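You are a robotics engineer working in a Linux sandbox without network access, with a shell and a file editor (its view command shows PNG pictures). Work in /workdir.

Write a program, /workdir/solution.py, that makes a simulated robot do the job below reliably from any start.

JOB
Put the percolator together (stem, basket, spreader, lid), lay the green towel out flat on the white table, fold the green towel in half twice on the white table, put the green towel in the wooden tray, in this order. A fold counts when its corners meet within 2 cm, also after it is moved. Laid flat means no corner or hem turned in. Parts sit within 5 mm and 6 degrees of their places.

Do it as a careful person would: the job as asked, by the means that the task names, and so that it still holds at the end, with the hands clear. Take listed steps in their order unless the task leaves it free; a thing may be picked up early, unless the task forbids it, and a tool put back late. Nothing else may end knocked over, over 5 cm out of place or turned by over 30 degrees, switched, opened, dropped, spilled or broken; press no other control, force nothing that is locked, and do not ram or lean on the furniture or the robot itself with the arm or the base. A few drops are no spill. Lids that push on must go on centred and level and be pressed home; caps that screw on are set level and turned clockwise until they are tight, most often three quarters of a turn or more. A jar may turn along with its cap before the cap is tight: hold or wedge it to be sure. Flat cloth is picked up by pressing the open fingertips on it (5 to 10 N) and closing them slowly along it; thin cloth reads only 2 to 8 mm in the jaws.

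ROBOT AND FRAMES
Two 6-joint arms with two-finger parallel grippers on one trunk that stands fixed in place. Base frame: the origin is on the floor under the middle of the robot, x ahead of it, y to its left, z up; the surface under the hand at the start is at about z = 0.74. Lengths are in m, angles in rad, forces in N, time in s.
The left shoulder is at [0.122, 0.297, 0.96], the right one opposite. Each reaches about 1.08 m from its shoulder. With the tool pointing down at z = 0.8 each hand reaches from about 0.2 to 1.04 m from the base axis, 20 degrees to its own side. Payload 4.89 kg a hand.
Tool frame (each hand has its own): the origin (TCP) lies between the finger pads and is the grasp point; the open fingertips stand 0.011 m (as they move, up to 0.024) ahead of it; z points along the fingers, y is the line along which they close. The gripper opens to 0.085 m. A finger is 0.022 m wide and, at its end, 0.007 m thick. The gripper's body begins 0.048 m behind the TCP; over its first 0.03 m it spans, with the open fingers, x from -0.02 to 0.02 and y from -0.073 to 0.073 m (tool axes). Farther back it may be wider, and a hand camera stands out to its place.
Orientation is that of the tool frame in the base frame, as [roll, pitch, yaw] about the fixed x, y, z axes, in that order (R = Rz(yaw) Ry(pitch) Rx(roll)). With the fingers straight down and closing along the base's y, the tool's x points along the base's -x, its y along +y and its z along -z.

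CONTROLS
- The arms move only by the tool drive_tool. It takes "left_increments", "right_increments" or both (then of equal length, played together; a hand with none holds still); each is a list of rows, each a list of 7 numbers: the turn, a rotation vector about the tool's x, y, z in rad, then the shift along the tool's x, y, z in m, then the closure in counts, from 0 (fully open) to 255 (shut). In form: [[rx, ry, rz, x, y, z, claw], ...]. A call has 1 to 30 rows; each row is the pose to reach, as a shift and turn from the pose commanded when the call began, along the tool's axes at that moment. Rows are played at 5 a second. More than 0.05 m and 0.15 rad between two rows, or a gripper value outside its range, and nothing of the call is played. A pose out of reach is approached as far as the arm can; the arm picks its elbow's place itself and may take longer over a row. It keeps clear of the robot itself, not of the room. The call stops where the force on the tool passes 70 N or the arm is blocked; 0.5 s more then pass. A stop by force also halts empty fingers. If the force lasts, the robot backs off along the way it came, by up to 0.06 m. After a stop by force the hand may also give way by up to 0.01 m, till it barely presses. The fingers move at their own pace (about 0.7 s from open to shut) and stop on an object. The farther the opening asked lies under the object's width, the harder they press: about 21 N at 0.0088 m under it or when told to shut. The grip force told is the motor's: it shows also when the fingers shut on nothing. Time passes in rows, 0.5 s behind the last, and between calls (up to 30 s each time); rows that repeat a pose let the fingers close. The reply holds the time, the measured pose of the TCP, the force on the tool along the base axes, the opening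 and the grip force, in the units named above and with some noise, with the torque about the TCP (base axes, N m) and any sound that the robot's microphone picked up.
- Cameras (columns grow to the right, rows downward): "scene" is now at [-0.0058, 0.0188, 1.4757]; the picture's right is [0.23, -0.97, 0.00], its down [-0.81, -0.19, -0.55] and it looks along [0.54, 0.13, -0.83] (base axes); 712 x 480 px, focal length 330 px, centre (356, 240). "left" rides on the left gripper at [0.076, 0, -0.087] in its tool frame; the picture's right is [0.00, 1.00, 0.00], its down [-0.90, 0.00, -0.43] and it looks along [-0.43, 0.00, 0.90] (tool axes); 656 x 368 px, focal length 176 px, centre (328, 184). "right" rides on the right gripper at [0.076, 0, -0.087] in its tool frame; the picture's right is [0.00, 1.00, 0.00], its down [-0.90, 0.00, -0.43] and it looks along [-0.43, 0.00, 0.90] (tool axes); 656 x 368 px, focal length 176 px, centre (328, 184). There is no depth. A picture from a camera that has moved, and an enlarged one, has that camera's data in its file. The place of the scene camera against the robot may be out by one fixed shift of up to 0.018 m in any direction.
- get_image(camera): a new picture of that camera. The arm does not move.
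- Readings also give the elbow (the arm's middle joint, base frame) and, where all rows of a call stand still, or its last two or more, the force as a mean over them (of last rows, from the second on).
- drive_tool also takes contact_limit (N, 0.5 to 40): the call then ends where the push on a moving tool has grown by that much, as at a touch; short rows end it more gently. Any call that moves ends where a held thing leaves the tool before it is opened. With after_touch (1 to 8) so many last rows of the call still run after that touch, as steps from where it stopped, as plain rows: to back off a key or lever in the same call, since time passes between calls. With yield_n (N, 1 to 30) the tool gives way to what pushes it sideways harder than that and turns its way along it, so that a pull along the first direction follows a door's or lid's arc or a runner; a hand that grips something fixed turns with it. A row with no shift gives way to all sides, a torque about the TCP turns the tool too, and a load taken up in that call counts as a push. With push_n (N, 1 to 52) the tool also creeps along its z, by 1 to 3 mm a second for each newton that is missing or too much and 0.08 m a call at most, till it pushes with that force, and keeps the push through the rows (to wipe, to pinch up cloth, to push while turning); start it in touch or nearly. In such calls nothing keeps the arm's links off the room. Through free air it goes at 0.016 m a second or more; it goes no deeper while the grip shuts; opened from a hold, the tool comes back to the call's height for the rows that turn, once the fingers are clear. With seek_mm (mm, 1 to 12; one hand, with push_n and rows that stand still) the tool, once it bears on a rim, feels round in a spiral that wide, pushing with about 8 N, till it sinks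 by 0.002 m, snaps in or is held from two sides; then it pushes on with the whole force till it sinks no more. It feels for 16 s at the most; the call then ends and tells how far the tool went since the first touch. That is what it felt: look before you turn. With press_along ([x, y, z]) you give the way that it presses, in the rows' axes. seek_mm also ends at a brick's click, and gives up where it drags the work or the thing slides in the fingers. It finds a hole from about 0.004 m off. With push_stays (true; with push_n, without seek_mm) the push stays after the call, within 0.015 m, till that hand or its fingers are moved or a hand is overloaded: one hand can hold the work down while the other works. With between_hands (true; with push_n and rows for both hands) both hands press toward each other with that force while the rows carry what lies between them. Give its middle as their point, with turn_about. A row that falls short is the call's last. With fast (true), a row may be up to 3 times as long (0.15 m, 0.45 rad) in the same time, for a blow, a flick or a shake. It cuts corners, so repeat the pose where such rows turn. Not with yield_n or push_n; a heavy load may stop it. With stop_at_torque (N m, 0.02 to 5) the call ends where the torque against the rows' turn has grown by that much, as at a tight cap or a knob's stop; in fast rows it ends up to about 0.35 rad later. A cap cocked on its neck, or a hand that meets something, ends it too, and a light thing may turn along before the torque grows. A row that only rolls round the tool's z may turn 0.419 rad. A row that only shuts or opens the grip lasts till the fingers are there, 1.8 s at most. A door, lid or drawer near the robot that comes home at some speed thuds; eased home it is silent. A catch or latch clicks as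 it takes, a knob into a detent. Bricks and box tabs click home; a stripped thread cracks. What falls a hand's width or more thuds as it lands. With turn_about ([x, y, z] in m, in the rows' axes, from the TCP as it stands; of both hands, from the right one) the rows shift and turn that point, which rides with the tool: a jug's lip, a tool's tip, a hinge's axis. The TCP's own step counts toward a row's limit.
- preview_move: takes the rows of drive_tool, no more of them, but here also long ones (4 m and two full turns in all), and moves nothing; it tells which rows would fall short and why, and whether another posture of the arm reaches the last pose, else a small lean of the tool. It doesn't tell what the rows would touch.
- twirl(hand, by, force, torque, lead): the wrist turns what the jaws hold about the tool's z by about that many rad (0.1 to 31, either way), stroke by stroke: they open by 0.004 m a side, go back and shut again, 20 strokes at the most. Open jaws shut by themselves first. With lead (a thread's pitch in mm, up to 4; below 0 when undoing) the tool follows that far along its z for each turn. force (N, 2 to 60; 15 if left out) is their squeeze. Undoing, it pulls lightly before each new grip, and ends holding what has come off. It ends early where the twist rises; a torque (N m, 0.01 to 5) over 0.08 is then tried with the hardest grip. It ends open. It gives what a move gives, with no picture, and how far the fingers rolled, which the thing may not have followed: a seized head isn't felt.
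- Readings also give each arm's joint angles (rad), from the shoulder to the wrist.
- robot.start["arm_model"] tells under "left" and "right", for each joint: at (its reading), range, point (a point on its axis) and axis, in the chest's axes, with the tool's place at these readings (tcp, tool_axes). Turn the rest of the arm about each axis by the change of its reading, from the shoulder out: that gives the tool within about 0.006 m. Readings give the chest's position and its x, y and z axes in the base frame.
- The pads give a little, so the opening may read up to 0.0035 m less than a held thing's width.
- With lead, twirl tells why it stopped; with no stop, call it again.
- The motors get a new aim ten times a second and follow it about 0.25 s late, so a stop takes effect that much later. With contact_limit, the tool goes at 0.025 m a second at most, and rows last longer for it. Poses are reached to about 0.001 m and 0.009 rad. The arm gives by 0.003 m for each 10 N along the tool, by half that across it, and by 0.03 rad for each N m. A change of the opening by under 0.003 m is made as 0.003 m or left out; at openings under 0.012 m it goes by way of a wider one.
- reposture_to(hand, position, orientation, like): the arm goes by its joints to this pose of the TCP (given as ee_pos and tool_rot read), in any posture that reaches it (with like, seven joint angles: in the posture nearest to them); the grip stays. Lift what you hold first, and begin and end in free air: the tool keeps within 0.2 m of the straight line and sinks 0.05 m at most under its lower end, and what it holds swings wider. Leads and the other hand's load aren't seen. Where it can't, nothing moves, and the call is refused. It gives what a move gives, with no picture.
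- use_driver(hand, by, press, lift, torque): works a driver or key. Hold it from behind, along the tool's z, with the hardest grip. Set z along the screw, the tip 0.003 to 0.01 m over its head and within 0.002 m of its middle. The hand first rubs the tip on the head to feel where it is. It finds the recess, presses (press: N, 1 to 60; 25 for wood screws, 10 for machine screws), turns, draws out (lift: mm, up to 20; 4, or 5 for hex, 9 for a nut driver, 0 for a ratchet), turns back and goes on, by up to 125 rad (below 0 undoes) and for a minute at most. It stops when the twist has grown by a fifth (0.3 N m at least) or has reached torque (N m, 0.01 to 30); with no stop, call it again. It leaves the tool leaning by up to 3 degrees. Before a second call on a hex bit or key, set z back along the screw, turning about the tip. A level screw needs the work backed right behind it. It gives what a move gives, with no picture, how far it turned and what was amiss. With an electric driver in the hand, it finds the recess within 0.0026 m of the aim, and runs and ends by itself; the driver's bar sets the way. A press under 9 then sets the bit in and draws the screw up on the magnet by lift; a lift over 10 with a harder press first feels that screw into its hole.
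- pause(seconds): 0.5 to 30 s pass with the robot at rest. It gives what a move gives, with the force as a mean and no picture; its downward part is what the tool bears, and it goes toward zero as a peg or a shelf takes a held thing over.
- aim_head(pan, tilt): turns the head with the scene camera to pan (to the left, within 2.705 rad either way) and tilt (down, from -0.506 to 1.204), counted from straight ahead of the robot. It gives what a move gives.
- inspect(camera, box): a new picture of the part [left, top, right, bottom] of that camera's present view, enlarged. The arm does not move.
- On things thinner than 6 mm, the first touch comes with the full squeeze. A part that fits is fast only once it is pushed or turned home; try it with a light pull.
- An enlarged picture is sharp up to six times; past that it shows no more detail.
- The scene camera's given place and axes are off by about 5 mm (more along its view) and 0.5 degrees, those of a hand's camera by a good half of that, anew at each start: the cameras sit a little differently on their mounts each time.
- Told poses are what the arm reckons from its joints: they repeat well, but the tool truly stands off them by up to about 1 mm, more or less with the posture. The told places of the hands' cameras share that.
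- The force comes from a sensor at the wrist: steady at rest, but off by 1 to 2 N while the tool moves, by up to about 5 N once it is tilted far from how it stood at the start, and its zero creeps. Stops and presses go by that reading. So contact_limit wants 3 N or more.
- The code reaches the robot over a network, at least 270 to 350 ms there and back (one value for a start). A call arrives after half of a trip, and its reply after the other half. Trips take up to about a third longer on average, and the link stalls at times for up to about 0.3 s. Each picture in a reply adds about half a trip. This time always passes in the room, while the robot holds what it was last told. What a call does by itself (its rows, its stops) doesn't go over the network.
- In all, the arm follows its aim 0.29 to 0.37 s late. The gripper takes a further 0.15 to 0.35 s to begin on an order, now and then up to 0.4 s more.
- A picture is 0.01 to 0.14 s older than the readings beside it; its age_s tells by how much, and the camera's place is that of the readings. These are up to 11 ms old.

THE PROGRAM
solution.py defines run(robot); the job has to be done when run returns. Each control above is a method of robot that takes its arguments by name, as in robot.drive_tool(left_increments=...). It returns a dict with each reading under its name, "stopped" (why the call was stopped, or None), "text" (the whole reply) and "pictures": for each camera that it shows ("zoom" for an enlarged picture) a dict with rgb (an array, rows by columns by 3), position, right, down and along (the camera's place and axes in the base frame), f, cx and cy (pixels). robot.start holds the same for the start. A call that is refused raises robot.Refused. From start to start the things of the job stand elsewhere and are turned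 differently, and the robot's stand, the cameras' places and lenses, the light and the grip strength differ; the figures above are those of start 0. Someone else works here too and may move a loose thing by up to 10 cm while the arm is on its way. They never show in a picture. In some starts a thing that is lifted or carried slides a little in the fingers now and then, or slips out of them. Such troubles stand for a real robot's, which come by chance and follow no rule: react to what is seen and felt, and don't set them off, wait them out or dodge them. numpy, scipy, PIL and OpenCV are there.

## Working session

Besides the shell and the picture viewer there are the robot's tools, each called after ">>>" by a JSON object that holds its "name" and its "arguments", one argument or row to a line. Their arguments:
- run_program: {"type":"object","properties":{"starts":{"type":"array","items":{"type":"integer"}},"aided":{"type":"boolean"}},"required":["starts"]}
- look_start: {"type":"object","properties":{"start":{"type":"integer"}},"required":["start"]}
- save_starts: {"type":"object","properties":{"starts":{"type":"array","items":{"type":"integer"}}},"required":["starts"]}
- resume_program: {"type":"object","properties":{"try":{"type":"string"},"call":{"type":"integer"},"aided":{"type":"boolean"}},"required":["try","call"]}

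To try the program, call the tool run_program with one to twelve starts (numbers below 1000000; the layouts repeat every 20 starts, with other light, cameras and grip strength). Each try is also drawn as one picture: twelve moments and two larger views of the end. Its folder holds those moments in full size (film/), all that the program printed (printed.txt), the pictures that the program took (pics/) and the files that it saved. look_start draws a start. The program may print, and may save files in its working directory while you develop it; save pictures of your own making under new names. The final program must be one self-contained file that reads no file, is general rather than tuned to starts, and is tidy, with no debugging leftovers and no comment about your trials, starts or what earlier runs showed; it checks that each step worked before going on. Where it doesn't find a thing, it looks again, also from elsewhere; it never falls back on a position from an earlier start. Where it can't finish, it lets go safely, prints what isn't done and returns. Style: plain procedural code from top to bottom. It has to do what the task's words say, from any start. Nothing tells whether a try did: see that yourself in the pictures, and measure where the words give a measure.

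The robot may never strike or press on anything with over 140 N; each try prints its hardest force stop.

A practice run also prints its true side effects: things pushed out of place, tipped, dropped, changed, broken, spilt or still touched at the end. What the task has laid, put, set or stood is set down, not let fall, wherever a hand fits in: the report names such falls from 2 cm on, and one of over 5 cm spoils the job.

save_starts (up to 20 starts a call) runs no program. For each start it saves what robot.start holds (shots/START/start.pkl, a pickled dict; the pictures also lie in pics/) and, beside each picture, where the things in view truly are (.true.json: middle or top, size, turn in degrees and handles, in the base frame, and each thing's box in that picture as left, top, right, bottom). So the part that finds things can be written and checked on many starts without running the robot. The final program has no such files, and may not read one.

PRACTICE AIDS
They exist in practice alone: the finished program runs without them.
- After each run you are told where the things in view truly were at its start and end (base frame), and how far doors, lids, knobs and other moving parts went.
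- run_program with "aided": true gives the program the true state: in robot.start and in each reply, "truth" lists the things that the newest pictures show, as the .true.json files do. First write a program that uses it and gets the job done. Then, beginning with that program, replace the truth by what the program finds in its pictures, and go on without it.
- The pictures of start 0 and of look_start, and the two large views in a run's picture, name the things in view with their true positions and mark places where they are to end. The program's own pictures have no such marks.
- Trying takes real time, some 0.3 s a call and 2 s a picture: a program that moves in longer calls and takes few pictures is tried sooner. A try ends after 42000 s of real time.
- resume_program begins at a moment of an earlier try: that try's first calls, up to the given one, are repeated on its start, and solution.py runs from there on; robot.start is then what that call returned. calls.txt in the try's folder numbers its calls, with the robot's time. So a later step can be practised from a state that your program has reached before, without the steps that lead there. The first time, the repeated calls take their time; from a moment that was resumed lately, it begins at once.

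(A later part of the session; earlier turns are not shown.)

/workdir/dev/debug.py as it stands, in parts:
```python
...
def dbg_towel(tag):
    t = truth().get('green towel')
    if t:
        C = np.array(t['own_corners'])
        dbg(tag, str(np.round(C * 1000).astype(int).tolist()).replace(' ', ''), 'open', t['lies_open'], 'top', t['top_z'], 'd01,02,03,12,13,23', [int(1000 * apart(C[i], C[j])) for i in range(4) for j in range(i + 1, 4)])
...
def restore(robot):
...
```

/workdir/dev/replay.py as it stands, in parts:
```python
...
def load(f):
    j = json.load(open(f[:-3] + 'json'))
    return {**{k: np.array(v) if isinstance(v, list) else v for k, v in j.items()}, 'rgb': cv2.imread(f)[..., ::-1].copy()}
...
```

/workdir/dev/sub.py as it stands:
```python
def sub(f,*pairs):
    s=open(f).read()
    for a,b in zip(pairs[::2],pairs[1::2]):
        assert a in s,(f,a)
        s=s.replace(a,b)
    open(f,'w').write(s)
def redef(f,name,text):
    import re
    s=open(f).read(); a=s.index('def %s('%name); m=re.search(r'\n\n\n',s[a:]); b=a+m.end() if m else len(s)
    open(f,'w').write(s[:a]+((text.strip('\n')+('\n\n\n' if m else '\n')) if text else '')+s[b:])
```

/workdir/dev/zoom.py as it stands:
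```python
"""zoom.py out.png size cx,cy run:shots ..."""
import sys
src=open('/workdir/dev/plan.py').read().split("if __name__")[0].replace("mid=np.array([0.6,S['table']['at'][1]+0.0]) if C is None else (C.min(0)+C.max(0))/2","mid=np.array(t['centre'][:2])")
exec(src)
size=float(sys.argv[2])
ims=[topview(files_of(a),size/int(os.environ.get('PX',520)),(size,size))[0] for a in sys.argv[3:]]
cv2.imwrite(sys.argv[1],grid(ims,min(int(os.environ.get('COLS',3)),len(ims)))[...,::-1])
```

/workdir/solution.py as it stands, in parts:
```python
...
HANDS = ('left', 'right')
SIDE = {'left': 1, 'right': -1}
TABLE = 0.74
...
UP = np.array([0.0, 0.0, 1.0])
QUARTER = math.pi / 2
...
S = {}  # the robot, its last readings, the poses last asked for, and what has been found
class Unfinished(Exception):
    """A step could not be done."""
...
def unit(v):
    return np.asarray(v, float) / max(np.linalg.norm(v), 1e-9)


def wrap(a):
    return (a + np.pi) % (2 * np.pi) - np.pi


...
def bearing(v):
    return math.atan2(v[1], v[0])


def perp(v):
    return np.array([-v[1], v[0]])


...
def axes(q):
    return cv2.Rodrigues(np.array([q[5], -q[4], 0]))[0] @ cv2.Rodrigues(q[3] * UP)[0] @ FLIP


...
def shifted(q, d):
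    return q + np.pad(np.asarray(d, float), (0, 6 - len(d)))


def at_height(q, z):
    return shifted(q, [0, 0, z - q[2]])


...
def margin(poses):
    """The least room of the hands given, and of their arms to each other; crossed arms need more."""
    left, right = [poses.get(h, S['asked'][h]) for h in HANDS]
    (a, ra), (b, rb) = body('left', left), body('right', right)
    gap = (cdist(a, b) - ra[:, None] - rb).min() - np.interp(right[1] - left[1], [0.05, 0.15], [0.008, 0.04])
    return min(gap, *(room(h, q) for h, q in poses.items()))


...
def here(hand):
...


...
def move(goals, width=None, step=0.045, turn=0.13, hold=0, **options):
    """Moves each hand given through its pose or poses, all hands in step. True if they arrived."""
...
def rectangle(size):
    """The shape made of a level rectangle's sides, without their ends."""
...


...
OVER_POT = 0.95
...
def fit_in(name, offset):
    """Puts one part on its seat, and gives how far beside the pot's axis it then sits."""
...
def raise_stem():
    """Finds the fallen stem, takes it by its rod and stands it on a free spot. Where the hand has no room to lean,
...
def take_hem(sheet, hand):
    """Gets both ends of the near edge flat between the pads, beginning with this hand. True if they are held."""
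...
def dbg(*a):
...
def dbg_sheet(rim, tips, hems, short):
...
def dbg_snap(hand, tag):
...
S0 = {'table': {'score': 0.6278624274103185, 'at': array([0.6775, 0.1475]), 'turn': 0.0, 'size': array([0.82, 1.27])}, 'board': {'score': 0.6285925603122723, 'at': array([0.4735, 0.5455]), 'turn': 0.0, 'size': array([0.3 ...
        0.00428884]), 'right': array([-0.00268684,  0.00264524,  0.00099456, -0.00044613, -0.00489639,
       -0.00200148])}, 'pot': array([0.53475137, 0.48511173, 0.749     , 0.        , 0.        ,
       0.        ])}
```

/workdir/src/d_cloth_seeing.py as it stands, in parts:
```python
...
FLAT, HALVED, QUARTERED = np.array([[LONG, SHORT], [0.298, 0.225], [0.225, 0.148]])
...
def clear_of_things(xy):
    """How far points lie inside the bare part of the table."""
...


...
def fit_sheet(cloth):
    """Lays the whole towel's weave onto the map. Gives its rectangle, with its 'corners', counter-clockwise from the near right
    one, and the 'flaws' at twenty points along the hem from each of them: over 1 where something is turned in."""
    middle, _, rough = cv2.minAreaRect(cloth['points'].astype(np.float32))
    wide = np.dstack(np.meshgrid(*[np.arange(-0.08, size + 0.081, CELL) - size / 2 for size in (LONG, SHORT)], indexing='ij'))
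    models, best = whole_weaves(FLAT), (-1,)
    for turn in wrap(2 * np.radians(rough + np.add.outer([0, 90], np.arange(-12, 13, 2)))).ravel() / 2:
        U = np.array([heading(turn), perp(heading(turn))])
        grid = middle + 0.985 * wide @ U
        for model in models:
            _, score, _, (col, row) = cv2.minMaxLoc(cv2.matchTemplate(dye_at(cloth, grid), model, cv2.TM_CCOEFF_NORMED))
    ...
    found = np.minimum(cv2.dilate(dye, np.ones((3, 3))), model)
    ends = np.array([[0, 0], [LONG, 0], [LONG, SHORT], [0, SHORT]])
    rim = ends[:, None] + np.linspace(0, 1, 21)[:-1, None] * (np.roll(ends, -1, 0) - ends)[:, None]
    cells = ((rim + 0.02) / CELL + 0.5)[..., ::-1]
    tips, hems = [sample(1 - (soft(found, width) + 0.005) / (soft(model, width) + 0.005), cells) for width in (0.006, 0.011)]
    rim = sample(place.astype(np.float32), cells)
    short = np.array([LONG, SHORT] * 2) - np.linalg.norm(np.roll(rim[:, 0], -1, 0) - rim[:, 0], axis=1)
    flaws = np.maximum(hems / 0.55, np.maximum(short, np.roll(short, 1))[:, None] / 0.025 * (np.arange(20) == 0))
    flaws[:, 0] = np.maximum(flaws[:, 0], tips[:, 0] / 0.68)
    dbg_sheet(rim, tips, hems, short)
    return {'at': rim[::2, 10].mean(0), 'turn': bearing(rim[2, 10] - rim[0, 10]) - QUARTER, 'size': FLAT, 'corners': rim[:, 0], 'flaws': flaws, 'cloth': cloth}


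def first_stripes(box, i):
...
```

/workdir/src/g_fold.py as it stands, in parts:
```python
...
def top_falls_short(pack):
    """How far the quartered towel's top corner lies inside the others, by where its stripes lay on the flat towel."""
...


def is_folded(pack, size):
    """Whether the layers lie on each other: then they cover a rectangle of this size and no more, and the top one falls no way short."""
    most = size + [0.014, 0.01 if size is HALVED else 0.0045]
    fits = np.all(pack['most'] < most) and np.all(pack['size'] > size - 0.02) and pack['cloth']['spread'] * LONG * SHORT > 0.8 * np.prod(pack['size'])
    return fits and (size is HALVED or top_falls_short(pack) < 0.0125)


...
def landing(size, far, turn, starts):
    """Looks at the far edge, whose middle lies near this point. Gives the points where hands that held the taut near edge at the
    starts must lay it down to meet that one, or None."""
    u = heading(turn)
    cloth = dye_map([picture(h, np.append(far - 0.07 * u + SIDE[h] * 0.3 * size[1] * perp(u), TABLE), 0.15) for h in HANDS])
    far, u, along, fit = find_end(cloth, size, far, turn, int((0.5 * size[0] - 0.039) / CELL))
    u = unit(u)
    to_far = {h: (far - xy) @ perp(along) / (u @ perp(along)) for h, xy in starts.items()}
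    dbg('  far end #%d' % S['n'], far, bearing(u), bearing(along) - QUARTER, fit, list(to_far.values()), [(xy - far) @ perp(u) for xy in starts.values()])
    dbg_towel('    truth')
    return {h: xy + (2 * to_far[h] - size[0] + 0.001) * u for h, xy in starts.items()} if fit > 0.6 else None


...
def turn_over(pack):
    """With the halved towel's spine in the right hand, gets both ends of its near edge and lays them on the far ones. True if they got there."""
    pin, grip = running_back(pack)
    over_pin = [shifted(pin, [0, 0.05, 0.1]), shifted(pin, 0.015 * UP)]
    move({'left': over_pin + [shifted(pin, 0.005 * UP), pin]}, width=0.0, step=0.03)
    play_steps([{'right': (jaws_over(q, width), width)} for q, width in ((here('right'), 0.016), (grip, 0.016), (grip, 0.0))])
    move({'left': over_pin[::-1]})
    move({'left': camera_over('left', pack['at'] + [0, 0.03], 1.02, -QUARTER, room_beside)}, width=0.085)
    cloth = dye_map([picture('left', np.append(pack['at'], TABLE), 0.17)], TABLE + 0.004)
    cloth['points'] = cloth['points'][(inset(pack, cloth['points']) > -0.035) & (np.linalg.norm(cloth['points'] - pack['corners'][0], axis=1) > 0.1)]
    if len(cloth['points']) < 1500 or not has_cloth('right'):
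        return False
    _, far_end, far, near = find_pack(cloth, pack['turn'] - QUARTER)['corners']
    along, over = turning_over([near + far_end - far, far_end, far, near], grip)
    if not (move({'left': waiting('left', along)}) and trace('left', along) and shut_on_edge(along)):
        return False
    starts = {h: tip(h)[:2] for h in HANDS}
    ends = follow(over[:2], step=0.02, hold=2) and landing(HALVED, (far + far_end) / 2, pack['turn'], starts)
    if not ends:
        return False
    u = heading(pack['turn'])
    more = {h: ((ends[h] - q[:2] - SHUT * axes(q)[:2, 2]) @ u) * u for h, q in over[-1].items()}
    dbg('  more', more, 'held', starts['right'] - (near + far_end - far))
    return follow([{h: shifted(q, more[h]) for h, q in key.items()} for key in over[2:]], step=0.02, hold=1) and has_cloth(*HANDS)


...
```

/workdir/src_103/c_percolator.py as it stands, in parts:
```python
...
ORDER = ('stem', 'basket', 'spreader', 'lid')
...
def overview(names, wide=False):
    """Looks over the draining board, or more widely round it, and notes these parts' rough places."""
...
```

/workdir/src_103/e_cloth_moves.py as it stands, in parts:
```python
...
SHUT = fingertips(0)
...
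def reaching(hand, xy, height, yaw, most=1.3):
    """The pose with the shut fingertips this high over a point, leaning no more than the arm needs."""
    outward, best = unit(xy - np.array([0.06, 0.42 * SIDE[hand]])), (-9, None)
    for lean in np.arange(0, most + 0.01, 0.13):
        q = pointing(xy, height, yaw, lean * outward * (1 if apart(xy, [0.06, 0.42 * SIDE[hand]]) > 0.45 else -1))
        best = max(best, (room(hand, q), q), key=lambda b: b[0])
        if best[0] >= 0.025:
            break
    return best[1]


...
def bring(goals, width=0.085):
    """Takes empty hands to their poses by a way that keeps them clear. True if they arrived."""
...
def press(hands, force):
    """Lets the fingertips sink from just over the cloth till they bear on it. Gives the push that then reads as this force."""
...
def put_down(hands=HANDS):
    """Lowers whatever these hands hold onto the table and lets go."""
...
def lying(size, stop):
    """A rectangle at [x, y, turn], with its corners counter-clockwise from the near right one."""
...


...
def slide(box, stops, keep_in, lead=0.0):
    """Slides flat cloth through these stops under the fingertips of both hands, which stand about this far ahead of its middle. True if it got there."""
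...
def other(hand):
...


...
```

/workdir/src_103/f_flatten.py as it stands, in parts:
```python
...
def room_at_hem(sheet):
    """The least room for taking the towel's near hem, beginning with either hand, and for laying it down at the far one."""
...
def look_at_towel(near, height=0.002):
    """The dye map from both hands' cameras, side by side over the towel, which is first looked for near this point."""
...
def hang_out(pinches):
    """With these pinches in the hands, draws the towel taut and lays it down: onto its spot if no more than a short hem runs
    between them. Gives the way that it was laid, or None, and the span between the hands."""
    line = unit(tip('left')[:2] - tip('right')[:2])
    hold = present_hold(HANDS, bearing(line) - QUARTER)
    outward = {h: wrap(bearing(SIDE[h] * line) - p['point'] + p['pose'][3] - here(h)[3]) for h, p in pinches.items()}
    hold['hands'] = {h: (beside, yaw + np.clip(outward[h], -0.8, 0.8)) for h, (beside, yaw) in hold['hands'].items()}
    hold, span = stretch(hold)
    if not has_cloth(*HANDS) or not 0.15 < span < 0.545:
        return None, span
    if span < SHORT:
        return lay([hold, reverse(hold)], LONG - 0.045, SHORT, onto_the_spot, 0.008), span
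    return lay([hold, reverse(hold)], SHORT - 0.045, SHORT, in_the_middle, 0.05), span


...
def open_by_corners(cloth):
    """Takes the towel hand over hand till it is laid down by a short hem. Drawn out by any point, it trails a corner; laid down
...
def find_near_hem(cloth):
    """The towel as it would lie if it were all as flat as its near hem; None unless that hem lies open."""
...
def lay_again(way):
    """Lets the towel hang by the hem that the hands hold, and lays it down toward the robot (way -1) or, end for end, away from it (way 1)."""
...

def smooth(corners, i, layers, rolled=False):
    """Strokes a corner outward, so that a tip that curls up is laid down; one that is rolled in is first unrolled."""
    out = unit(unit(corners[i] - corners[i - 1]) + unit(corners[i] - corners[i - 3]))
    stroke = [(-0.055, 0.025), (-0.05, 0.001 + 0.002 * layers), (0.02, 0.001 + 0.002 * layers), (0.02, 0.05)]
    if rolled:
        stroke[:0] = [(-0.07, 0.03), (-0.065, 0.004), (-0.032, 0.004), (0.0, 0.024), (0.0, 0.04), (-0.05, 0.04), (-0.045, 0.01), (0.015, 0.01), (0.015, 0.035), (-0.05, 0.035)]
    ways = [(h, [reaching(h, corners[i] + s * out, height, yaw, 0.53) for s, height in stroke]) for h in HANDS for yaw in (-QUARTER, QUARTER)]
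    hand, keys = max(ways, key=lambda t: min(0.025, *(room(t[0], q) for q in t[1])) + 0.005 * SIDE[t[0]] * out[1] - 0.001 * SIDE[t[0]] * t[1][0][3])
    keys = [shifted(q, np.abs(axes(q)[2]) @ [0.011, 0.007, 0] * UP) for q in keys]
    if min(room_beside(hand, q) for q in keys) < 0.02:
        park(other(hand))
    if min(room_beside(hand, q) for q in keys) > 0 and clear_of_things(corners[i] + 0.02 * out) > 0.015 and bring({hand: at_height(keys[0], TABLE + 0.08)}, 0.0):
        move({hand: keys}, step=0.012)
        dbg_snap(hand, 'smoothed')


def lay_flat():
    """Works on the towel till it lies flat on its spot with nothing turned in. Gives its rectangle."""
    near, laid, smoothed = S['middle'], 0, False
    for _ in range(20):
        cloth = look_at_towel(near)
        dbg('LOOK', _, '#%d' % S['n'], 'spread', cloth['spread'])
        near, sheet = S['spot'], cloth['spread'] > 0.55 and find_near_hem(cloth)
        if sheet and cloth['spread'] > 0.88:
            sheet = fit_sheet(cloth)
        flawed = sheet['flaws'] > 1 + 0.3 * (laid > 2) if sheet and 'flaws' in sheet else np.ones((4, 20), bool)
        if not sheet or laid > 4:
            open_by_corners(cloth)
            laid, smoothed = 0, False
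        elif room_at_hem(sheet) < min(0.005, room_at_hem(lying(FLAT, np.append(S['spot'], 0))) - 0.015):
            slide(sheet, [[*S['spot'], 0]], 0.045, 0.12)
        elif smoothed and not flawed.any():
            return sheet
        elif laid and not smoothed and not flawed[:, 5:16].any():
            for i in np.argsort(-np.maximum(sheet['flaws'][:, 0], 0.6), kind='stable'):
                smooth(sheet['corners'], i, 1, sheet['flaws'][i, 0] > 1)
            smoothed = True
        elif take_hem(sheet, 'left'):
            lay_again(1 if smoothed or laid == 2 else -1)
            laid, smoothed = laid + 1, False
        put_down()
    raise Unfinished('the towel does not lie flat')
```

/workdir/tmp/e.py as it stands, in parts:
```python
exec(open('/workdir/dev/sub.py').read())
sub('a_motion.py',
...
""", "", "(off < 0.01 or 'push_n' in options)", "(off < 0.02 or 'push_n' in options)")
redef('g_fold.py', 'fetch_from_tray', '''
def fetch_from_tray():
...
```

```bash
cd /workdir/src && python3 - <<'EOF'
exec(open('/workdir/dev/sub.py').read())
sub('g_fold.py','''    return {h: xy + (2 * to_far[h] - size[0] + 0.001) * u for h, xy in starts.items()} if fit > 0.6 else None
''','''    aside = (far - sum(starts.values()) / 2) @ perp(u) - 0.004
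    return {h: xy + (2 * to_far[h] - size[0] + 0.001) * u + aside * perp(u) for h, xy in starts.items()} if fit > 0.6 else None
''','''((ends[h] - q[:2] - SHUT * axes(q)[:2, 2]) @ u) * u''','''((ends[h] - q[:2] - SHUT * axes(q)[:2, 2]) @ u + 0.0015) * u''',
'top_falls_short(pack) < 0.0125','top_falls_short(pack) < 0.013',
'0.01 if size is HALVED else 0.0045]','0.01 if size is HALVED else 0.005]')
sub('d_cloth_seeing.py','''    flaws[:, 0] = np.maximum(flaws[:, 0], tips[:, 0] / 0.68)
    dbg_sheet(rim, tips, hems, short)
''','''    dbg_sheet(rim, tips, hems, short)
    tips = tips[:, 0] / 0.68
    flaws[:, 0] = np.maximum(flaws[:, 0], tips)
''',"""'flaws': flaws, 'cloth': cloth}""","""'tips': tips, 'flaws': flaws, 'cloth': cloth}""",
"""    one, and the 'flaws' at twenty points along the hem from each of them: over 1 where something is turned in.""","""    one, and the 'flaws' at twenty points along the hem from each of them, and of their 'tips' alone: over 1 where something is turned in.""")
sub('f_flatten.py','''def smooth(corners, i, layers, rolled=False):''','''def outward(corners, i):
    return unit(unit(corners[i] - corners[i - 1]) + unit(corners[i] - corners[i - 3]))


def smooth(corners, i, layers, rolled=False):''','''    out = unit(unit(corners[i] - corners[i - 1]) + unit(corners[i] - corners[i - 3]))
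    stroke''','''    out = outward(corners, i)
    stroke''','''    outward = {h: wrap(bearing(SIDE[h] * line)''','''    turns = {h: wrap(bearing(SIDE[h] * line)''','np.clip(outward[h], -0.8, 0.8)','np.clip(turns[h], -0.8, 0.8)')
sub('e_cloth_moves.py','outward, best = unit(xy','away, best = unit(xy','lean * outward * (1','lean * away * (1')
redef('f_flatten.py','lay_flat','''def rub_out(corners, i):
    """Pins the towel with one hand and rubs a corner outward with the other, to draw out a tip that is caught in the cloth."""
    out, yaws = outward(corners, i), (-QUARTER, 0, QUARTER)
    ways = [[{h: reaching(h, corners[i] + s * out, 0.004, yaw, 0.53), other(h): reaching(other(h), corners[i] - behind * out, 0.004, pin_yaw, 0.53)} for s in (-0.085, 0.01)]
            for behind in (0.175, 0.215, 0.255) for h in HANDS for yaw in yaws for pin_yaw in yaws]
    start, end = max(ways, key=lambda keys: min(0.02, *map(margin, keys)))
    hand, pin = start
    if min(margin(start), margin(end), clear_of_things(corners[i] + 0.01 * out) - 0.015) > 0 and bring({h: at_height(q, TABLE + 0.08) for h, q in start.items()}, 0.0):
        move({h: shifted(q, 0.005 * UP) for h, q in start.items()}, step=0.02)
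        push = press(HANDS, 5)
        move({pin: shifted(here(pin), -0.004 * UP)}, hold=2)
        move({hand: at_height(end[hand], here(hand)[2])}, step=0.008, push_n=push)
        dbg_snap(hand, 'rubbed')
        move({h: shifted(here(h), 0.06 * UP) for h in HANDS})


def lay_flat():
    """Works on the towel till it lies flat on its spot with nothing turned in. Gives its rectangle."""
    near, laid, smoothed, tucked = S['middle'], 0, False, 0
    for _ in range(32):
        cloth = look_at_towel(near)
        dbg('LOOK', _, '#%d' % S['n'], 'spread', cloth['spread'], 'tucked', tucked)
        near, sheet = S['spot'], cloth['spread'] > 0.55 and find_near_hem(cloth)
        flawed = np.ones((4, 20), bool)
        if cloth['spread'] > 0.88:
            whole = fit_sheet(cloth)
            sheet, flawed = sheet and whole, whole['flaws'] > 1 + 0.3 * (laid > 2)
            tucked = tucked + 1 if whole['tips'].max() > 1 else 0
        if tucked > 4:
            rub_out(whole['corners'], whole['tips'].argmax())
            laid, smoothed, tucked = min(laid, 1), False, 2
        elif not sheet or laid > 4:
            open_by_corners(cloth)
            laid, smoothed = 0, False
        elif room_at_hem(sheet) < min(0.005, room_at_hem(lying(FLAT, np.append(S['spot'], 0))) - 0.015):
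            slide(sheet, [[*S['spot'], 0]], 0.045, 0.12)
        elif smoothed and not flawed.any():
            return sheet
        elif laid and not smoothed and not flawed[:, 5:16].any():
            for i in np.argsort(-np.maximum(sheet['flaws'][:, 0], 0.6), kind='stable'):
                smooth(sheet['corners'], i, 1, sheet['flaws'][i, 0] > 1)
            smoothed = True
        elif take_hem(sheet, 'left'):
            lay_again(1 if smoothed or laid == 2 else -1)
            laid, smoothed = laid + 1, False
        put_down()
    raise Unfinished('the towel does not lie flat')
''')
EOF
cd /workdir; python3 dev/build.py final; grep -n "outward" src/*.py | cut -c1-150; sed -n 95,104p runs/105_start239/calls.txt | cut -c1-200; grep -n "^S0" solution.py; ls runs/104*; ls -t tmp/*.pkl | head; python3 - <<'EOF'
import pickle
for n in (41,42,43,44): 
    s=pickle.load(open('/workdir/runs/105_start239/shot%03d.pkl'%n,'rb')); print(n,s['call'],s['S'].keys())
EOF
head -50 runs/105_start239/log.txt | grep -E "overview|DONE"
```

```text
1986 lines
unused: []
src/d_cloth_seeing.py:153:    Gives that middle, the ways outward and to the left, as long as the cloth lies stretched, and how well it fits."""
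src/f_flatten.py:177:def outward(corners, i):
src/f_flatten.py:182:    """Strokes a corner outward, so that a tip that curls up is laid down; one that is rolled in is first unrolled."""
src/f_flatten.py:183:    out = outward(corners, i)
src/f_flatten.py:198:    """Pins the towel with one hand and rubs a corner outward with the other, to draw out a tip that is caught in the cloth."""
src/f_flatten.py:199:    out, yaws = outward(corners, i), (-QUARTER, 0, QUARTER)
95 205.3 s inspect
96 212.6 s drive_tool
97 214.6 s drive_tool
98 217.9 s drive_tool
99 218.3 s inspect
100 220.5 s drive_tool
101 223.1 s drive_tool
102 224.9 s drive_tool
103 230.8 s drive_tool
104 231.1 s get_image
calls.txt
film
film.png
log.txt
peek01_rub.png
peek02_rub.png
peek03_rub.png
peek04_rub.png
peek05_rub.png
peek06_rub.png
peek07_rub.png
peek08_rub.png
peek09_rub.png
pics
printed.txt
shot001.pkl
shot002.pkl
shot003.pkl
shot004.pkl
shot005.pkl
shot006.pkl
shot007.pkl
shot008.pkl
shot009.pkl
shot010.pkl
shot011.pkl
shot012.pkl
shot013.pkl
shot014.pkl
shot015.pkl
shot016.pkl
shot017.pkl
solution.py
tmp/beyond.pkl
tmp/packs.pkl
tmp/traced.pkl
41 91 dict_keys(['table', 'board', 'tray', 'mount', 'pot'])
42 95 dict_keys(['table', 'board', 'tray', 'mount', 'pot'])
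43 99 dict_keys(['table', 'board', 'tray', 'mount', 'pot'])
44 104 dict_keys(['table', 'board', 'tray', 'mount', 'pot'])
 22   41/41   overview basket [0.4755 0.4615] 1.097
 22   41/41   overview spreader [0.3635 0.4635] 0.999
 22   41/41   overview pot [0.5855 0.3335] 0.993
 22   41/41   overview lid [0.3695 0.3015] 0.759
 22   41/41   overview stem [0.6655 0.4775] 0.710
 69  129/119   overview basket [0.4745 0.4615] 1.091
 69  129/119   overview spreader [0.3645 0.4655] 1.020
 69  129/119   overview lid [0.3705 0.3015] 0.746
 69  129/119   overview stem [0.6645 0.4855] 0.444
```

```bash
cd /workdir/src && python3 - <<'EOF'
exec(open('/workdir/dev/sub.py').read())
sub('f_flatten.py',"laid, smoothed, tucked = min(laid, 1), False, 2","smoothed, tucked = False, 1")
EOF
cd /workdir; { cat src/z_run.py; echo; echo "from numpy import array"; grep "^S0" runs/104*/solution.py | sed 's/^S0/S200/'; cat <<'EOF'
def run(robot):
    if robot.start['clock'] < 300:
        restore(robot); S['assembled'] = False; S['over'] = OVER_POT
        dbg('raised', raise_stem())
        dbg('fit', fit_in('stem', np.zeros(3)))
        return
    S0.clear(); S0.update(S200)
    restore(robot)
    whole = fit_sheet(look_at_towel(S['spot']))
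    dbg('tips', whole['tips'])
    rub_out(whole['corners'], whole['tips'].argmax()); put_down()
    lay_flat(); dbg_towel('FLAT')
EOF
} > dev/r11.py; sed -i 's/^LIMIT = .*/LIMIT = 1300/' dev/debug.py; python3 dev/build.py dev dev/r11.py runs/105_start239/shot044.pkl; grep -c "^S200" solution.py
```

```text
0
Traceback (most recent call last):
  File "/workdir/dev/build.py", line 13, in <module>
    compile(s, 'solution.py', 'exec')
    ~~~~~~~^^^^^^^^^^^^^^^^^^^^^^^^^^
  File "solution.py", line 2050
    S200 = {'table': {'score': 0.6278624274103185, 'at': array([0.6775, 0.1475]), 'turn': 0.0, 'size': array([0.82, 1.27])}, 'board': {'score': 0.6285925603122723, 'at': array([0.4735, 0.5455]), 'turn': 0.0, 'size': array([0.35, 0.25])}, 'tray': {'score': 0.9526012797818451, 'at': array([ 0.5535, -0.2465]), 'turn': 0.3141592653589793, 'size': array([0.3  , 0.225])}, 'mount': {'left': array([-0.0006922 ,  0.00293764,  0.00273414, -0.00027634, -0.00195221,
                                                                                                                                                                                                                                                                                                                                                                                                         ^
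SyntaxError: '[' was never closed
```

>>> {"name": "resume_program", "arguments": {
  "try": "105_start239",
  "call": 102,
  "aided": true
}}

```text
start 239: the program crashed; ended at 225 s after 0 calls; force stops 0; side effects: none; picture: runs/106_start239/film.png
truly, at the start (base frame, m): pump stem middle [0.665, 0.479, 0.811], turned -14.0 degrees; coffee basket middle [0.476, 0.462, 0.769], turned 1.0 degrees; spreader disc middle [0.365, 0.465, 0.757], turned 89.0 degrees; percolator lid middle [0.369, 0.301, 0.766], turned -88.0 degrees; green towel middle [0.591, 0.105, 0.757], its own corners [[0.568, 0.231, 0.741], [0.503, 0.134, 0.741], [0.671, 0.044, 0.741], [0.637, 0.223, 0.741]], 31% lying open; white table top [0.725, -0.005, 0.74], turned -90.0 degrees; linen tray top [0.577, -0.395, 0.745], turned -102.0 degrees; percolator pot middle [0.596, 0.335, 0.814], turned -90.0 degrees; wooden tray middle [0.577, -0.395, 0.754], turned -102.0 degrees; draining board middle [0.525, 0.395, 0.744], turned -90.0 degrees
truly, at the end (base frame, m): pump stem middle [0.813, 0.349, 0.763], turned -65.0 degrees; coffee basket middle [0.476, 0.462, 0.769], turned 1.0 degrees; spreader disc middle [0.365, 0.465, 0.757], turned 89.0 degrees; percolator lid middle [0.369, 0.301, 0.766], turned -88.0 degrees; green towel middle [0.591, 0.105, 0.757], its own corners [[0.568, 0.231, 0.741], [0.503, 0.134, 0.741], [0.671, 0.044, 0.741], [0.637, 0.223, 0.741]], 31% lying open; white table top [0.725, -0.005, 0.74], turned -90.0 degrees; linen tray top [0.577, -0.395, 0.745], turned -102.0 degrees; percolator pot middle [0.595, 0.335, 0.814], turned -90.0 degrees; wooden tray middle [0.577, -0.395, 0.754], turned -102.0 degrees; draining board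 middle [0.525, 0.395, 0.744], turned -90.0 degrees
Traceback (most recent call last):
  File "solution.py", line 1976, in run
    begin(robot)
    ~~~~~^^^^^^^
  File "solution.py", line 253, in begin
    pic, q = robot.start['pictures'][h], measured(h)
             ~~~~~~~~~~~~~~~~~~~~~~~^^^
KeyError: 'left'
```

>>> {"name": "resume_program", "arguments": {
  "try": "103_start200",
  "call": 308,
  "aided": true
}}

```text
start 200: the program crashed; ended at 773 s after 0 calls; force stops 0; side effects: none; picture: runs/107_start200/film.png
truly, at the start (base frame, m): pump stem middle [0.611, 0.65, 0.811], turned 152.0 degrees; coffee basket middle [0.445, 0.648, 0.769], turned 88.0 degrees; spreader disc middle [0.333, 0.6, 0.757], turned -102.0 degrees; percolator lid middle [0.339, 0.403, 0.765], turned -118.0 degrees; green towel middle [0.541, 0.255, 0.757], its own corners [[0.518, 0.381, 0.741], [0.453, 0.284, 0.741], [0.621, 0.194, 0.741], [0.587, 0.373, 0.741]], 31% lying open; white table top [0.675, 0.145, 0.74], turned -90.0 degrees; linen tray top [0.554, -0.25, 0.745], turned -73.0 degrees; percolator pot middle [0.546, 0.485, 0.814], turned -90.0 degrees; draining board middle [0.475, 0.545, 0.744], turned -90.0 degrees; wooden tray middle [0.554, -0.25, 0.754], turned -73.0 degrees
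truly, at the end (base frame, m): percolator lid middle [0.535, 0.486, 0.89], turned -117.0 degrees; green towel middle [0.759, 0.134, 0.742], its own corners [[0.601, 0.266, 0.763], [0.983, 0.277, 0.741], [0.985, -0.016, 0.741], [0.531, -0.006, 0.741]], 96% lying open; white table top [0.675, 0.145, 0.74], turned -90.0 degrees; linen tray top [0.554, -0.25, 0.745], turned -73.0 degrees; percolator pot middle [0.546, 0.485, 0.814], turned -90.0 degrees
Traceback (most recent call last):
  File "solution.py", line 1976, in run
    begin(robot)
    ~~~~~^^^^^^^
  File "solution.py", line 253, in begin
    pic, q = robot.start['pictures'][h], measured(h)
             ~~~~~~~~~~~~~~~~~~~~~~~^^^
KeyError: 'left'
```

```bash
cd /workdir; python3 - <<'EOF'
s=open('dev/r11.py').read()
old=open(__import__('glob').glob('runs/104*/solution.py')[0]).read()
i=s.index('S200 = '); j=s.index('\n',i)
open('dev/r11.py','w').write(s[:i]+'S200 = '+old[old.index('\nS0 = ')+6:]+s[j:])
EOF
python3 dev/build.py dev dev/r11.py runs/105_start239/shot044.pkl; grep -c "^S200" solution.py
```

```text
2179 lines
unused: []
1
```

>>> {"name": "resume_program", "arguments": {
  "try": "105_start239",
  "call": 102,
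  "aided": true
}}

```text
start 239: the program ran to its end; ended at 251 s after 17 calls; force stops 0; side effects: none; picture: runs/108_start239/film.png
truly, at the start (base frame, m): pump stem middle [0.665, 0.479, 0.811], turned -14.0 degrees; coffee basket middle [0.476, 0.462, 0.769], turned 1.0 degrees; spreader disc middle [0.365, 0.465, 0.757], turned 89.0 degrees; percolator lid middle [0.369, 0.301, 0.766], turned -88.0 degrees; green towel middle [0.591, 0.105, 0.757], its own corners [[0.568, 0.231, 0.741], [0.503, 0.134, 0.741], [0.671, 0.044, 0.741], [0.637, 0.223, 0.741]], 31% lying open; white table top [0.725, -0.005, 0.74], turned -90.0 degrees; linen tray top [0.577, -0.395, 0.745], turned -102.0 degrees; percolator pot middle [0.596, 0.335, 0.814], turned -90.0 degrees; wooden tray middle [0.577, -0.395, 0.754], turned -102.0 degrees; draining board middle [0.525, 0.395, 0.744], turned -90.0 degrees
truly, at the end (base frame, m): pump stem middle [0.813, 0.349, 0.763], turned -65.0 degrees; coffee basket middle [0.476, 0.462, 0.769], turned 1.0 degrees; spreader disc middle [0.365, 0.465, 0.757], turned 89.0 degrees; percolator lid middle [0.369, 0.301, 0.766], turned -88.0 degrees; green towel middle [0.591, 0.105, 0.757], its own corners [[0.568, 0.231, 0.741], [0.503, 0.134, 0.741], [0.671, 0.044, 0.741], [0.637, 0.223, 0.741]], 31% lying open; white table top [0.725, -0.005, 0.74], turned -90.0 degrees; linen tray top [0.577, -0.395, 0.745], turned -102.0 degrees; percolator pot middle [0.595, 0.335, 0.814], turned -90.0 degrees; draining board middle [0.525, 0.395, 0.744], turned -90.0 degrees; wooden tray middle [0.577, -0.395, 0.754], turned -102.0 degrees
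min([np.linalg.norm(xy - S[name][:2], axis=-1) for name in ('pot', *ORDER[1:])], 0)
                                       ~^^^^^^
KeyError: 'basket'
```

>>> {"name": "resume_program", "arguments": {
  "try": "103_start200",
  "call": 308,
  "aided": true
}}

```text
start 200: the program ran to its end; ended at 1072 s after 119 calls; force stops 0; side effects: green towel is still touched; picture: runs/109_start200/film.png
truly, at the start (base frame, m): pump stem middle [0.611, 0.65, 0.811], turned 152.0 degrees; coffee basket middle [0.445, 0.648, 0.769], turned 88.0 degrees; spreader disc middle [0.333, 0.6, 0.757], turned -102.0 degrees; percolator lid middle [0.339, 0.403, 0.765], turned -118.0 degrees; green towel middle [0.541, 0.255, 0.757], its own corners [[0.518, 0.381, 0.741], [0.453, 0.284, 0.741], [0.621, 0.194, 0.741], [0.587, 0.373, 0.741]], 31% lying open; white table top [0.675, 0.145, 0.74], turned -90.0 degrees; linen tray top [0.554, -0.25, 0.745], turned -73.0 degrees; percolator pot middle [0.546, 0.485, 0.814], turned -90.0 degrees; draining board middle [0.475, 0.545, 0.744], turned -90.0 degrees; wooden tray middle [0.554, -0.25, 0.754], turned -73.0 degrees
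truly, at the end (base frame, m): percolator lid middle [0.535, 0.486, 0.89], turned -117.0 degrees; green towel middle [0.532, 0.164, 0.835], its own corners [[0.453, -0.006, 0.747], [0.574, 0.369, 0.742], [0.637, 0.329, 0.951], [0.466, -0.007, 0.93]], 22% lying open; white table top [0.675, 0.145, 0.74], turned -90.0 degrees; linen tray top [0.554, -0.25, 0.745], turned -73.0 degrees; percolator pot middle [0.546, 0.485, 0.814], turned -90.0 degrees; wooden tray middle [0.554, -0.25, 0.754], turned -73.0 degrees; draining board middle [0.475, 0.545, 0.744], turned -90.0 degrees
 time.time() - _T0 > LIMIT: raise TimeoutError('real time')
                                  ^^^^^^^^^^^^^^^^^^^^^^^^^^^^^^^
TimeoutError: real time
```

```bash
cd /workdir; cut -c1-170 runs/108_*/log.txt | grep -v "fallen?" | head -40; grep -v "stopped\|press" runs/109_*/log.txt | cut -c1-210 | head -60
```

```text
 17  250/23   File "solution.py", line 810, in off_parts |     return np.min([np.linalg.norm(xy - S[name][:2], axis=-1) for name in ('pot', *ORDER[1:])], 0) |            
 17  250/23 real time 23
  6  777/5   sheet c3: 5 z 1 b0.37 h0.21 s 9 | c2: 9 z 1 b0.00 h0.02 s 4 | c1: 3 z 1 b0.02 h0.65 s38 | c0:39 z23 b0.97 h0.93 s34 | 0.960 0.768
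  6  777/5 tips [0.5379 0.0008 0.0227 1.424 ]
 13  796/53     peek01 rubbed [[569,289,763],[958,288,742],[973,-5,741],[529,21,741]] open 0.910 top 0.770 d01,02,03,12,13,23 (389 500 271 293 505 444)
 23  812/82 LOOK 0 #7 spread 0.913 tucked 0
 23  812/82   near hem 0.767 [0.5018 0.0221] [0.5235 0.3212]
 23  812/83   sheet c3: 4 z 1 b0.31 h0.20 s11 | c2: 8 z 1 b0.00 h0.04 s 2 | c1: 3 z 1 b0.00 h0.11 s36 | c0: 9 z23 b0.04 h0.13 s10 | 0.940 0.763
 23  812/84   corners #7 0.94 c2:7 0.93 c1:4 0.88 c3:5 0.75 c0:11 0.50 c3:12 0.50 c2:25
 23  812/84     truth [[534,309,763],[949,295,741],[960,2,741],[509,24,741]] open 0.940 top 0.763 d01,02,03,12,13,23 (415 525 286 293 516 451)
 23  812/84   first {'worth': 1.024042213758383, 'hand': 'left', 'pose': array([0.9189, 0.2874, 0.7693, 1.5926, 0.    , 0.    ]), 'point': 0.8242740599862947, 'score': 0.9328509816744647}
 29  834/115   pinched (left [0.92   0.2853 0.7654 1.5926] 0.0023 27)
 30  835/120   lay 0.118 end [0.8  0.34] way 0.785 margin 0.042
 33  844/157     peek02 hanging [[367,-78,876],[360,-103,1247],[389,-130,1019],[275,-119,780]] open 0.140 top 1.275 d01,02,03,12,13,23 (371 153 139 231 474 265)
 36  854/195     peek03 laid [[559,107,741],[810,344,741],[669,210,743],[396,114,745]] open 0.460 top 0.775 d01,02,03,12,13,23 (345 150 163 194 473 289)
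 38  860/221   corners #8 0.77 c2:106 0.74 c2:129 0.72 c0:107 0.71 c0:77 0.68 c2:129 0.61 c2:113
 38  860/221     truth [[559,107,741],[810,345,741],[669,210,743],[396,114,745]] open 0.460 top 0.775 d01,02,03,12,13,23 (345 150 163 195 474 289)
 38  860/221   next {'worth': 0.6053667234874558, 'hand': 'right', 'pose': array([ 0.4283,  0.1279,  0.7693, -1.0107,  0.    ,  0.    ]), 'point': -2.981506130051829, 'score': 0.5}
 43  876/296   pinched (right [ 0.4287  0.1286  0.7662 -1.0107] 0.0040 10)
 46  880/326     peek04 slack [[459,107,741],[748,273,927],[635,187,741],[352,51,934]] open 0.260 top 0.963 d01,02,03,12,13,23 (381 193 227 234 454 368)
 47  883/338   taut 0.470 (-0.500 -2.300 0.100) (0.900 1.100 0.300) 0.0023 0.0036
 48  883/341     peek05 taut [[470,115,758],[766,283,926],[642,158,741],[334,41,933]] open 0.270 top 0.963 d01,02,03,12,13,23 (379 178 233 255 495 381)
 48  883/341   lay 0.084 end [0.375 0.12 ] way 3.142 margin 0.028
 50  889/379     peek06 hanging [[693,20,828],[697,360,1001],[733,200,811],[695,-124,1010]] open 0.250 top 1.040 d01,02,03,12,13,23 (381 185 232 250 484 382)
 52  895/413     peek07 laid [[454,6,746],[377,360,776],[592,199,741],[375,-123,784]] open 0.490 top 0.814 d01,02,03,12,13,23 (363 237 155 270 483 390)
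 57  904/467   corners #9 0.95 c2:7 0.81 c0:56 0.77 c1:136 0.76 c3:91 0.76 c0:123 0.73 c3:32
 57  904/467     truth [[453,24,745],[377,360,777],[595,208,741],[344,-117,745]] open 0.530 top 0.805 d01,02,03,12,13,23 (345 232 178 268 479 410)
 57  904/467   next {'worth': 1.2568659591755869, 'hand': 'right', 'pose': array([ 0.5597,  0.1886,  0.7693, -0.6549,  0.    ,  0.    ]), 'point': 0.13186893181658052, 'score': 1.1478444423063854}
 62  921/562   pinched (right [ 0.5597  0.1883  0.7657 -0.6549] 0.0063 4)
 65  928/607     peek08 slack [[489,72,743],[454,256,926],[656,65,930],[388,-47,741]] open 0.340 top 0.957 d01,02,03,12,13,23 (261 250 156 278 361 346)
 66  930/619   taut 0.269 (1.700 -1.600 -0.300) (-3.600 0.200 -0.700) 0.0023 0.0023
 67  930/622     peek09 taut [[489,72,742],[445,259,924],[662,59,930],[388,-47,741]] open 0.320 top 0.957 d01,02,03,12,13,23 (264 255 156 295 361 349)
 67  930/622   lay 0.177 end [0.925 0.12 ] way 0.000 margin 0.037
 69  936/656     peek10 hanging [[338,247,788],[378,257,1158],[375,-28,1165],[337,-22,769]] open 0.100 top 1.191 d01,02,03,12,13,23 (372 468 269 285 480 397)
 72  945/709     peek11 laid [[545,258,746],[934,256,741],[925,-29,741],[534,-26,741]] open 0.870 top 0.766 d01,02,03,12,13,23 (389 476 284 285 489 391)
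 78  953/729 LOOK 1 #11 spread 0.871 tucked 0
 78  953/729   near hem 0.766 [ 0.5232 -0.037 ] [0.5405 0.2649]
 78  953/730   corners #11 0.88 c3:6 0.81 c2:5 0.79 c1:25 0.75 c0:9 0.50 c3:12 0.50 c2:11
 78  953/730     truth [[546,258,746],[954,239,741],[948,-29,744],[536,-27,741]] open 0.890 top 0.769 d01,02,03,12,13,23 (408 493 285 268 495 412)
 78  953/730   first {'worth': 0.9759799191339077, 'hand': 'right', 'pose': array([ 0.5605, -0.0188,  0.7693, -1.6817,  0.    ,  0.    ]), 'point': -2.3884421208773925, 'score': 0.8796144212546718}
 84  976/787   pinched (right [ 0.562  -0.0188  0.7655 -1.6817] 0.0056 4)
 85  978/797   lay 0.156 end [ 0.875 -0.2  ] way -1.047 margin 0.028
 88  987/842     peek12 hanging [[604,318,1016],[521,423,776],[637,289,875],[567,344,1246]] open 0.140 top 1.271 d01,02,03,12,13,23 (274 147 234 203 478 381)
 91  996/897     peek13 laid [[782,-113,741],[717,244,748],[761,2,741],[881,-213,741]] open 0.420 top 0.775 d01,02,03,12,13,23 (362 116 140 246 485 246)
 93 1002/928   corners #12 0.78 c1:84 0.75 c2:90 0.73 c1:8 0.71 c1:136 0.64 c2:103 0.61 c2:110
 93 1002/928     truth [[782,-113,741],[717,244,748],[761,2,741],[881,-213,741]] open 0.420 top 0.775 d01,02,03,12,13,23 (362 116 140 246 485 246)
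 93 1002/928   next {'worth': 0.8396934369289093, 'hand': 'left', 'pose': array([0.7429, 0.2283, 0.7693, 1.1257, 0.    , 0.    ]), 'point': 1.9019189475500542, 'score': 0.7322079178588422}
 98 1018/1023   pinched (left [0.743  0.2294 0.7655 1.1257] 0.0020 8)
101 1024/1059     peek14 slack [[511,6,741],[474,380,932],[500,222,741],[618,-68,929]] open 0.290 top 0.954 d01,02,03,12,13,23 (421 216 228 249 470 365)
102 1028/1075   taut 0.528 (0.500 -1.300 0.100) (-1.500 0.700 0.900) 0.0020 0.0023
103 1028/1078     peek15 taut [[533,40,741],[465,414,927],[522,237,756],[630,-104,929]] open 0.230 top 0.954 d01,02,03,12,13,23 (423 197 255 252 543 397)
103 1028/1078   lay 0.102 end [0.45 0.12] way 3.142 margin 0.022
105 1032/1103     peek16 hanging [[720,1,807],[764,380,1002],[773,202,822],[768,-153,1005]] open 0.230 top 1.030 d01,02,03,12,13,23 (428 208 255 253 533 399)
107 1039/1139     peek17 laid [[517,-28,746],[443,381,778],[593,203,741],[446,-153,779]] open 0.450 top 0.804 d01,02,03,12,13,23 (416 243 147 235 534 387)
112 1049/1186   corners #13 0.89 c2:24 0.81 c0:62 0.72 c1:10 0.72 c0:116 0.66 c1:97 0.62 c0:151
112 1049/1186     truth [[516,-42,743],[385,330,748],[600,201,741],[446,-153,780]] open 0.500 top 0.804 d01,02,03,12,13,23 (394 257 136 250 487 388)
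112 1049/1186   next {'worth': 0.9918041498408158, 'hand': 'left', 'pose': array([ 0.5993,  0.1827,  0.7693, -0.4773,  0.    ,  0.    ]), 'point': 0.3068949858112503, 'score': 0.8913503314851839}
117 1066/1273   pinched (left [ 0.5992  0.1828  0.7655 -0.4773] 0.0023 11)
119 1072/1304 DBG FAILED 323])
  File "solution.py", line 2134, in g
    if time.time() - _T0 > LIMIT: raise TimeoutError('real time')
                                  ^^^^^^^^^^^^^^^^^^^^^^^^^^^^^^^
```

```bash
cd /workdir; COLS=3 PX=480 python3 dev/zoom.py tmp/a.png 0.56 109_200:1+2 109_200:6+7 109_200:10+11
```

```text
(no output)
```

View /workdir/tmp/a.png

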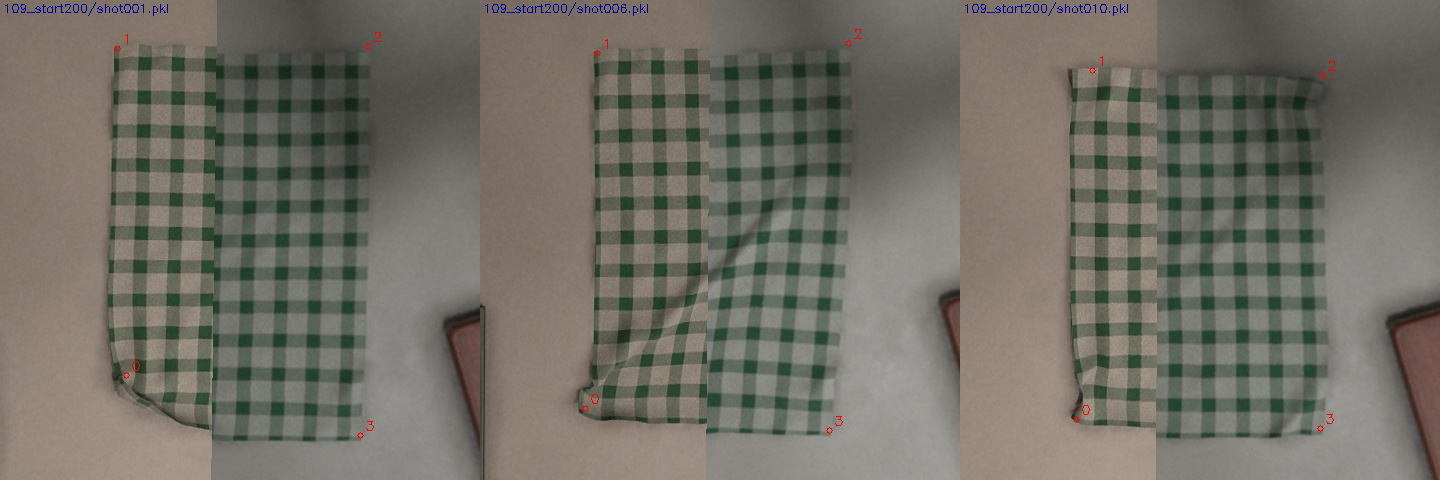

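```bash
cd /workdir; python3 - <<'EOF'
s=open('dev/r11.py').read()
i=s.rindex('def run(robot):')
s=s[:i]+'''def rub2(corners, i, out, force):
    yaws = (-QUARTER, 0, QUARTER)
    at = corners[i] - 0.02 * outward(corners, i)
    ways = [[{h: reaching(h, at + s * out, 0.004, yaw, 0.53), other(h): reaching(other(h), at - behind * out, 0.004, pin_yaw, 0.53)} for s in (-0.02, 0.06)]
            for behind in (0.14, 0.18, 0.22, 0.26) for h in HANDS for yaw in yaws for pin_yaw in yaws]
    start, end = max(ways, key=lambda keys: min(0.02, *map(margin, keys)))
    hand, pin = start
    dbg('rub', start, margin(start), margin(end))
    if min(margin(start), margin(end)) > 0 and bring({h: at_height(q, TABLE + 0.08) for h, q in start.items()}, 0.0):
        move({h: shifted(q, 0.005 * UP) for h, q in start.items()}, step=0.02)
        push = press(HANDS, force)
        move({pin: shifted(here(pin), -0.005 * UP)}, hold=2)
        for t in (0.33, 0.67, 1):
            move({hand: at_height(start[hand] + t * (end[hand] - start[hand]), here(hand)[2])}, step=0.008, push_n=push)
            dbg('rubbed', S['last'][hand + '_force'], S['last'][pin + '_force'], here(hand)[2])
            dbg_snap(hand, 'rub')
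        move({h: shifted(here(h), 0.06 * UP) for h in HANDS})

def run(robot):
    if robot.start['clock'] < 300:
        restore(robot); S['assembled'] = False; S['over'] = OVER_POT
        overview(list(ORDER))
        dbg('raised', raise_stem())
        dbg('fit', fit_in('stem', np.zeros(3)))
        return
    S0.clear(); S0.update(S200)
    restore(robot)
    whole = fit_sheet(look_at_towel(S['spot']))
    i = whole['tips'].argmax()
    rub_out(whole['corners'], i)
    for k in (1, 3, 1):
        c = fit_sheet(look_at_towel(S['spot']))['corners']; dbg_towel('STATE #%d' % S['n'])
        rub2(c, i, unit(c[i] - c[i ^ k]), 10)
    fit_sheet(look_at_towel(S['spot'])); dbg_towel('STATE #%d' % S['n'])
'''
open('dev/r11.py','w').write(s)
EOF
python3 dev/build.py dev dev/r11.py runs/105_start239/shot044.pkl
```

```text
2201 lines
unused: []
```

>>> {"name": "resume_program", "arguments": {
  "try": "105_start239",
  "call": 102,
  "aided": true
}}

```text
start 239: the program ran to its end; ended at 640 s after 161 calls; force stops 0; side effects: none; picture: runs/110_start239/film.png
truly, at the start (base frame, m): pump stem middle [0.665, 0.479, 0.811], turned -14.0 degrees; coffee basket middle [0.476, 0.462, 0.769], turned 1.0 degrees; spreader disc middle [0.365, 0.465, 0.757], turned 89.0 degrees; percolator lid middle [0.369, 0.301, 0.766], turned -88.0 degrees; green towel middle [0.591, 0.105, 0.757], its own corners [[0.568, 0.231, 0.741], [0.503, 0.134, 0.741], [0.671, 0.044, 0.741], [0.637, 0.223, 0.741]], 31% lying open; white table top [0.725, -0.005, 0.74], turned -90.0 degrees; linen tray top [0.577, -0.395, 0.745], turned -102.0 degrees; percolator pot middle [0.596, 0.335, 0.814], turned -90.0 degrees; wooden tray middle [0.577, -0.395, 0.754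], turned -102.0 degrees; draining board middle [0.525, 0.395, 0.744], turned -90.0 degrees
truly, at the end (base frame, m): pump stem middle [0.8, 0.586, 0.763], turned 136.0 degrees; coffee basket middle [0.476, 0.462, 0.769], turned 1.0 degrees; spreader disc middle [0.365, 0.465, 0.757], turned 89.0 degrees; percolator lid middle [0.369, 0.301, 0.766], turned -88.0 degrees; green towel middle [0.591, 0.105, 0.757], its own corners [[0.568, 0.231, 0.741], [0.503, 0.134, 0.741], [0.671, 0.044, 0.741], [0.637, 0.223, 0.741]], 31% lying open; white table top [0.725, -0.005, 0.74], turned -90.0 degrees; linen tray top [0.577, -0.395, 0.745], turned -102.0 degrees; percolator pot middle [0.595, 0.335, 0.814], turned -90.0 degrees; draining board middle [0.525, 0.395, 0.744], turned -90.0 degrees; wooden tray middle [0.577, -0.395, 0.754], turned -102.0 degrees
find_part
    raise Unfinished(f'the {name} was not found standing on the table')
<run_path>.Unfinished: the stem was not found standing on the table
```

>>> {"name": "resume_program", "arguments": {
  "try": "103_start200",
  "call": 308,
  "aided": true
}}

```text
start 200: the program ran to its end; ended at 894 s after 67 calls; force stops 0; side effects: none; picture: runs/111_start200/film.png
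truly, at the start (base frame, m): pump stem middle [0.611, 0.65, 0.811], turned 152.0 degrees; coffee basket middle [0.445, 0.648, 0.769], turned 88.0 degrees; spreader disc middle [0.333, 0.6, 0.757], turned -102.0 degrees; percolator lid middle [0.339, 0.403, 0.765], turned -118.0 degrees; green towel middle [0.541, 0.255, 0.757], its own corners [[0.518, 0.381, 0.741], [0.453, 0.284, 0.741], [0.621, 0.194, 0.741], [0.587, 0.373, 0.741]], 31% lying open; white table top [0.675, 0.145, 0.74], turned -90.0 degrees; linen tray top [0.554, -0.25, 0.745], turned -73.0 degrees; percolator pot middle [0.546, 0.485, 0.814], turned -90.0 degrees; draining board middle [0.475, 0.545, 0.744], turned -90.0 degrees; wooden tray middle [0.554, -0.25, 0.754], turned -73.0 degrees
truly, at the end (base frame, m): percolator lid middle [0.535, 0.486, 0.89], turned -117.0 degrees; green towel middle [0.675, 0.181, 0.742], its own corners [[0.46, 0.3, 0.741], [0.891, 0.328, 0.741], [0.903, 0.034, 0.741], [0.46, 0.035, 0.741]], 94% lying open; white table top [0.675, 0.145, 0.74], turned -90.0 degrees; linen tray top [0.554, -0.25, 0.745], turned -73.0 degrees; percolator pot middle [0.546, 0.485, 0.814], turned -90.0 degrees
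```

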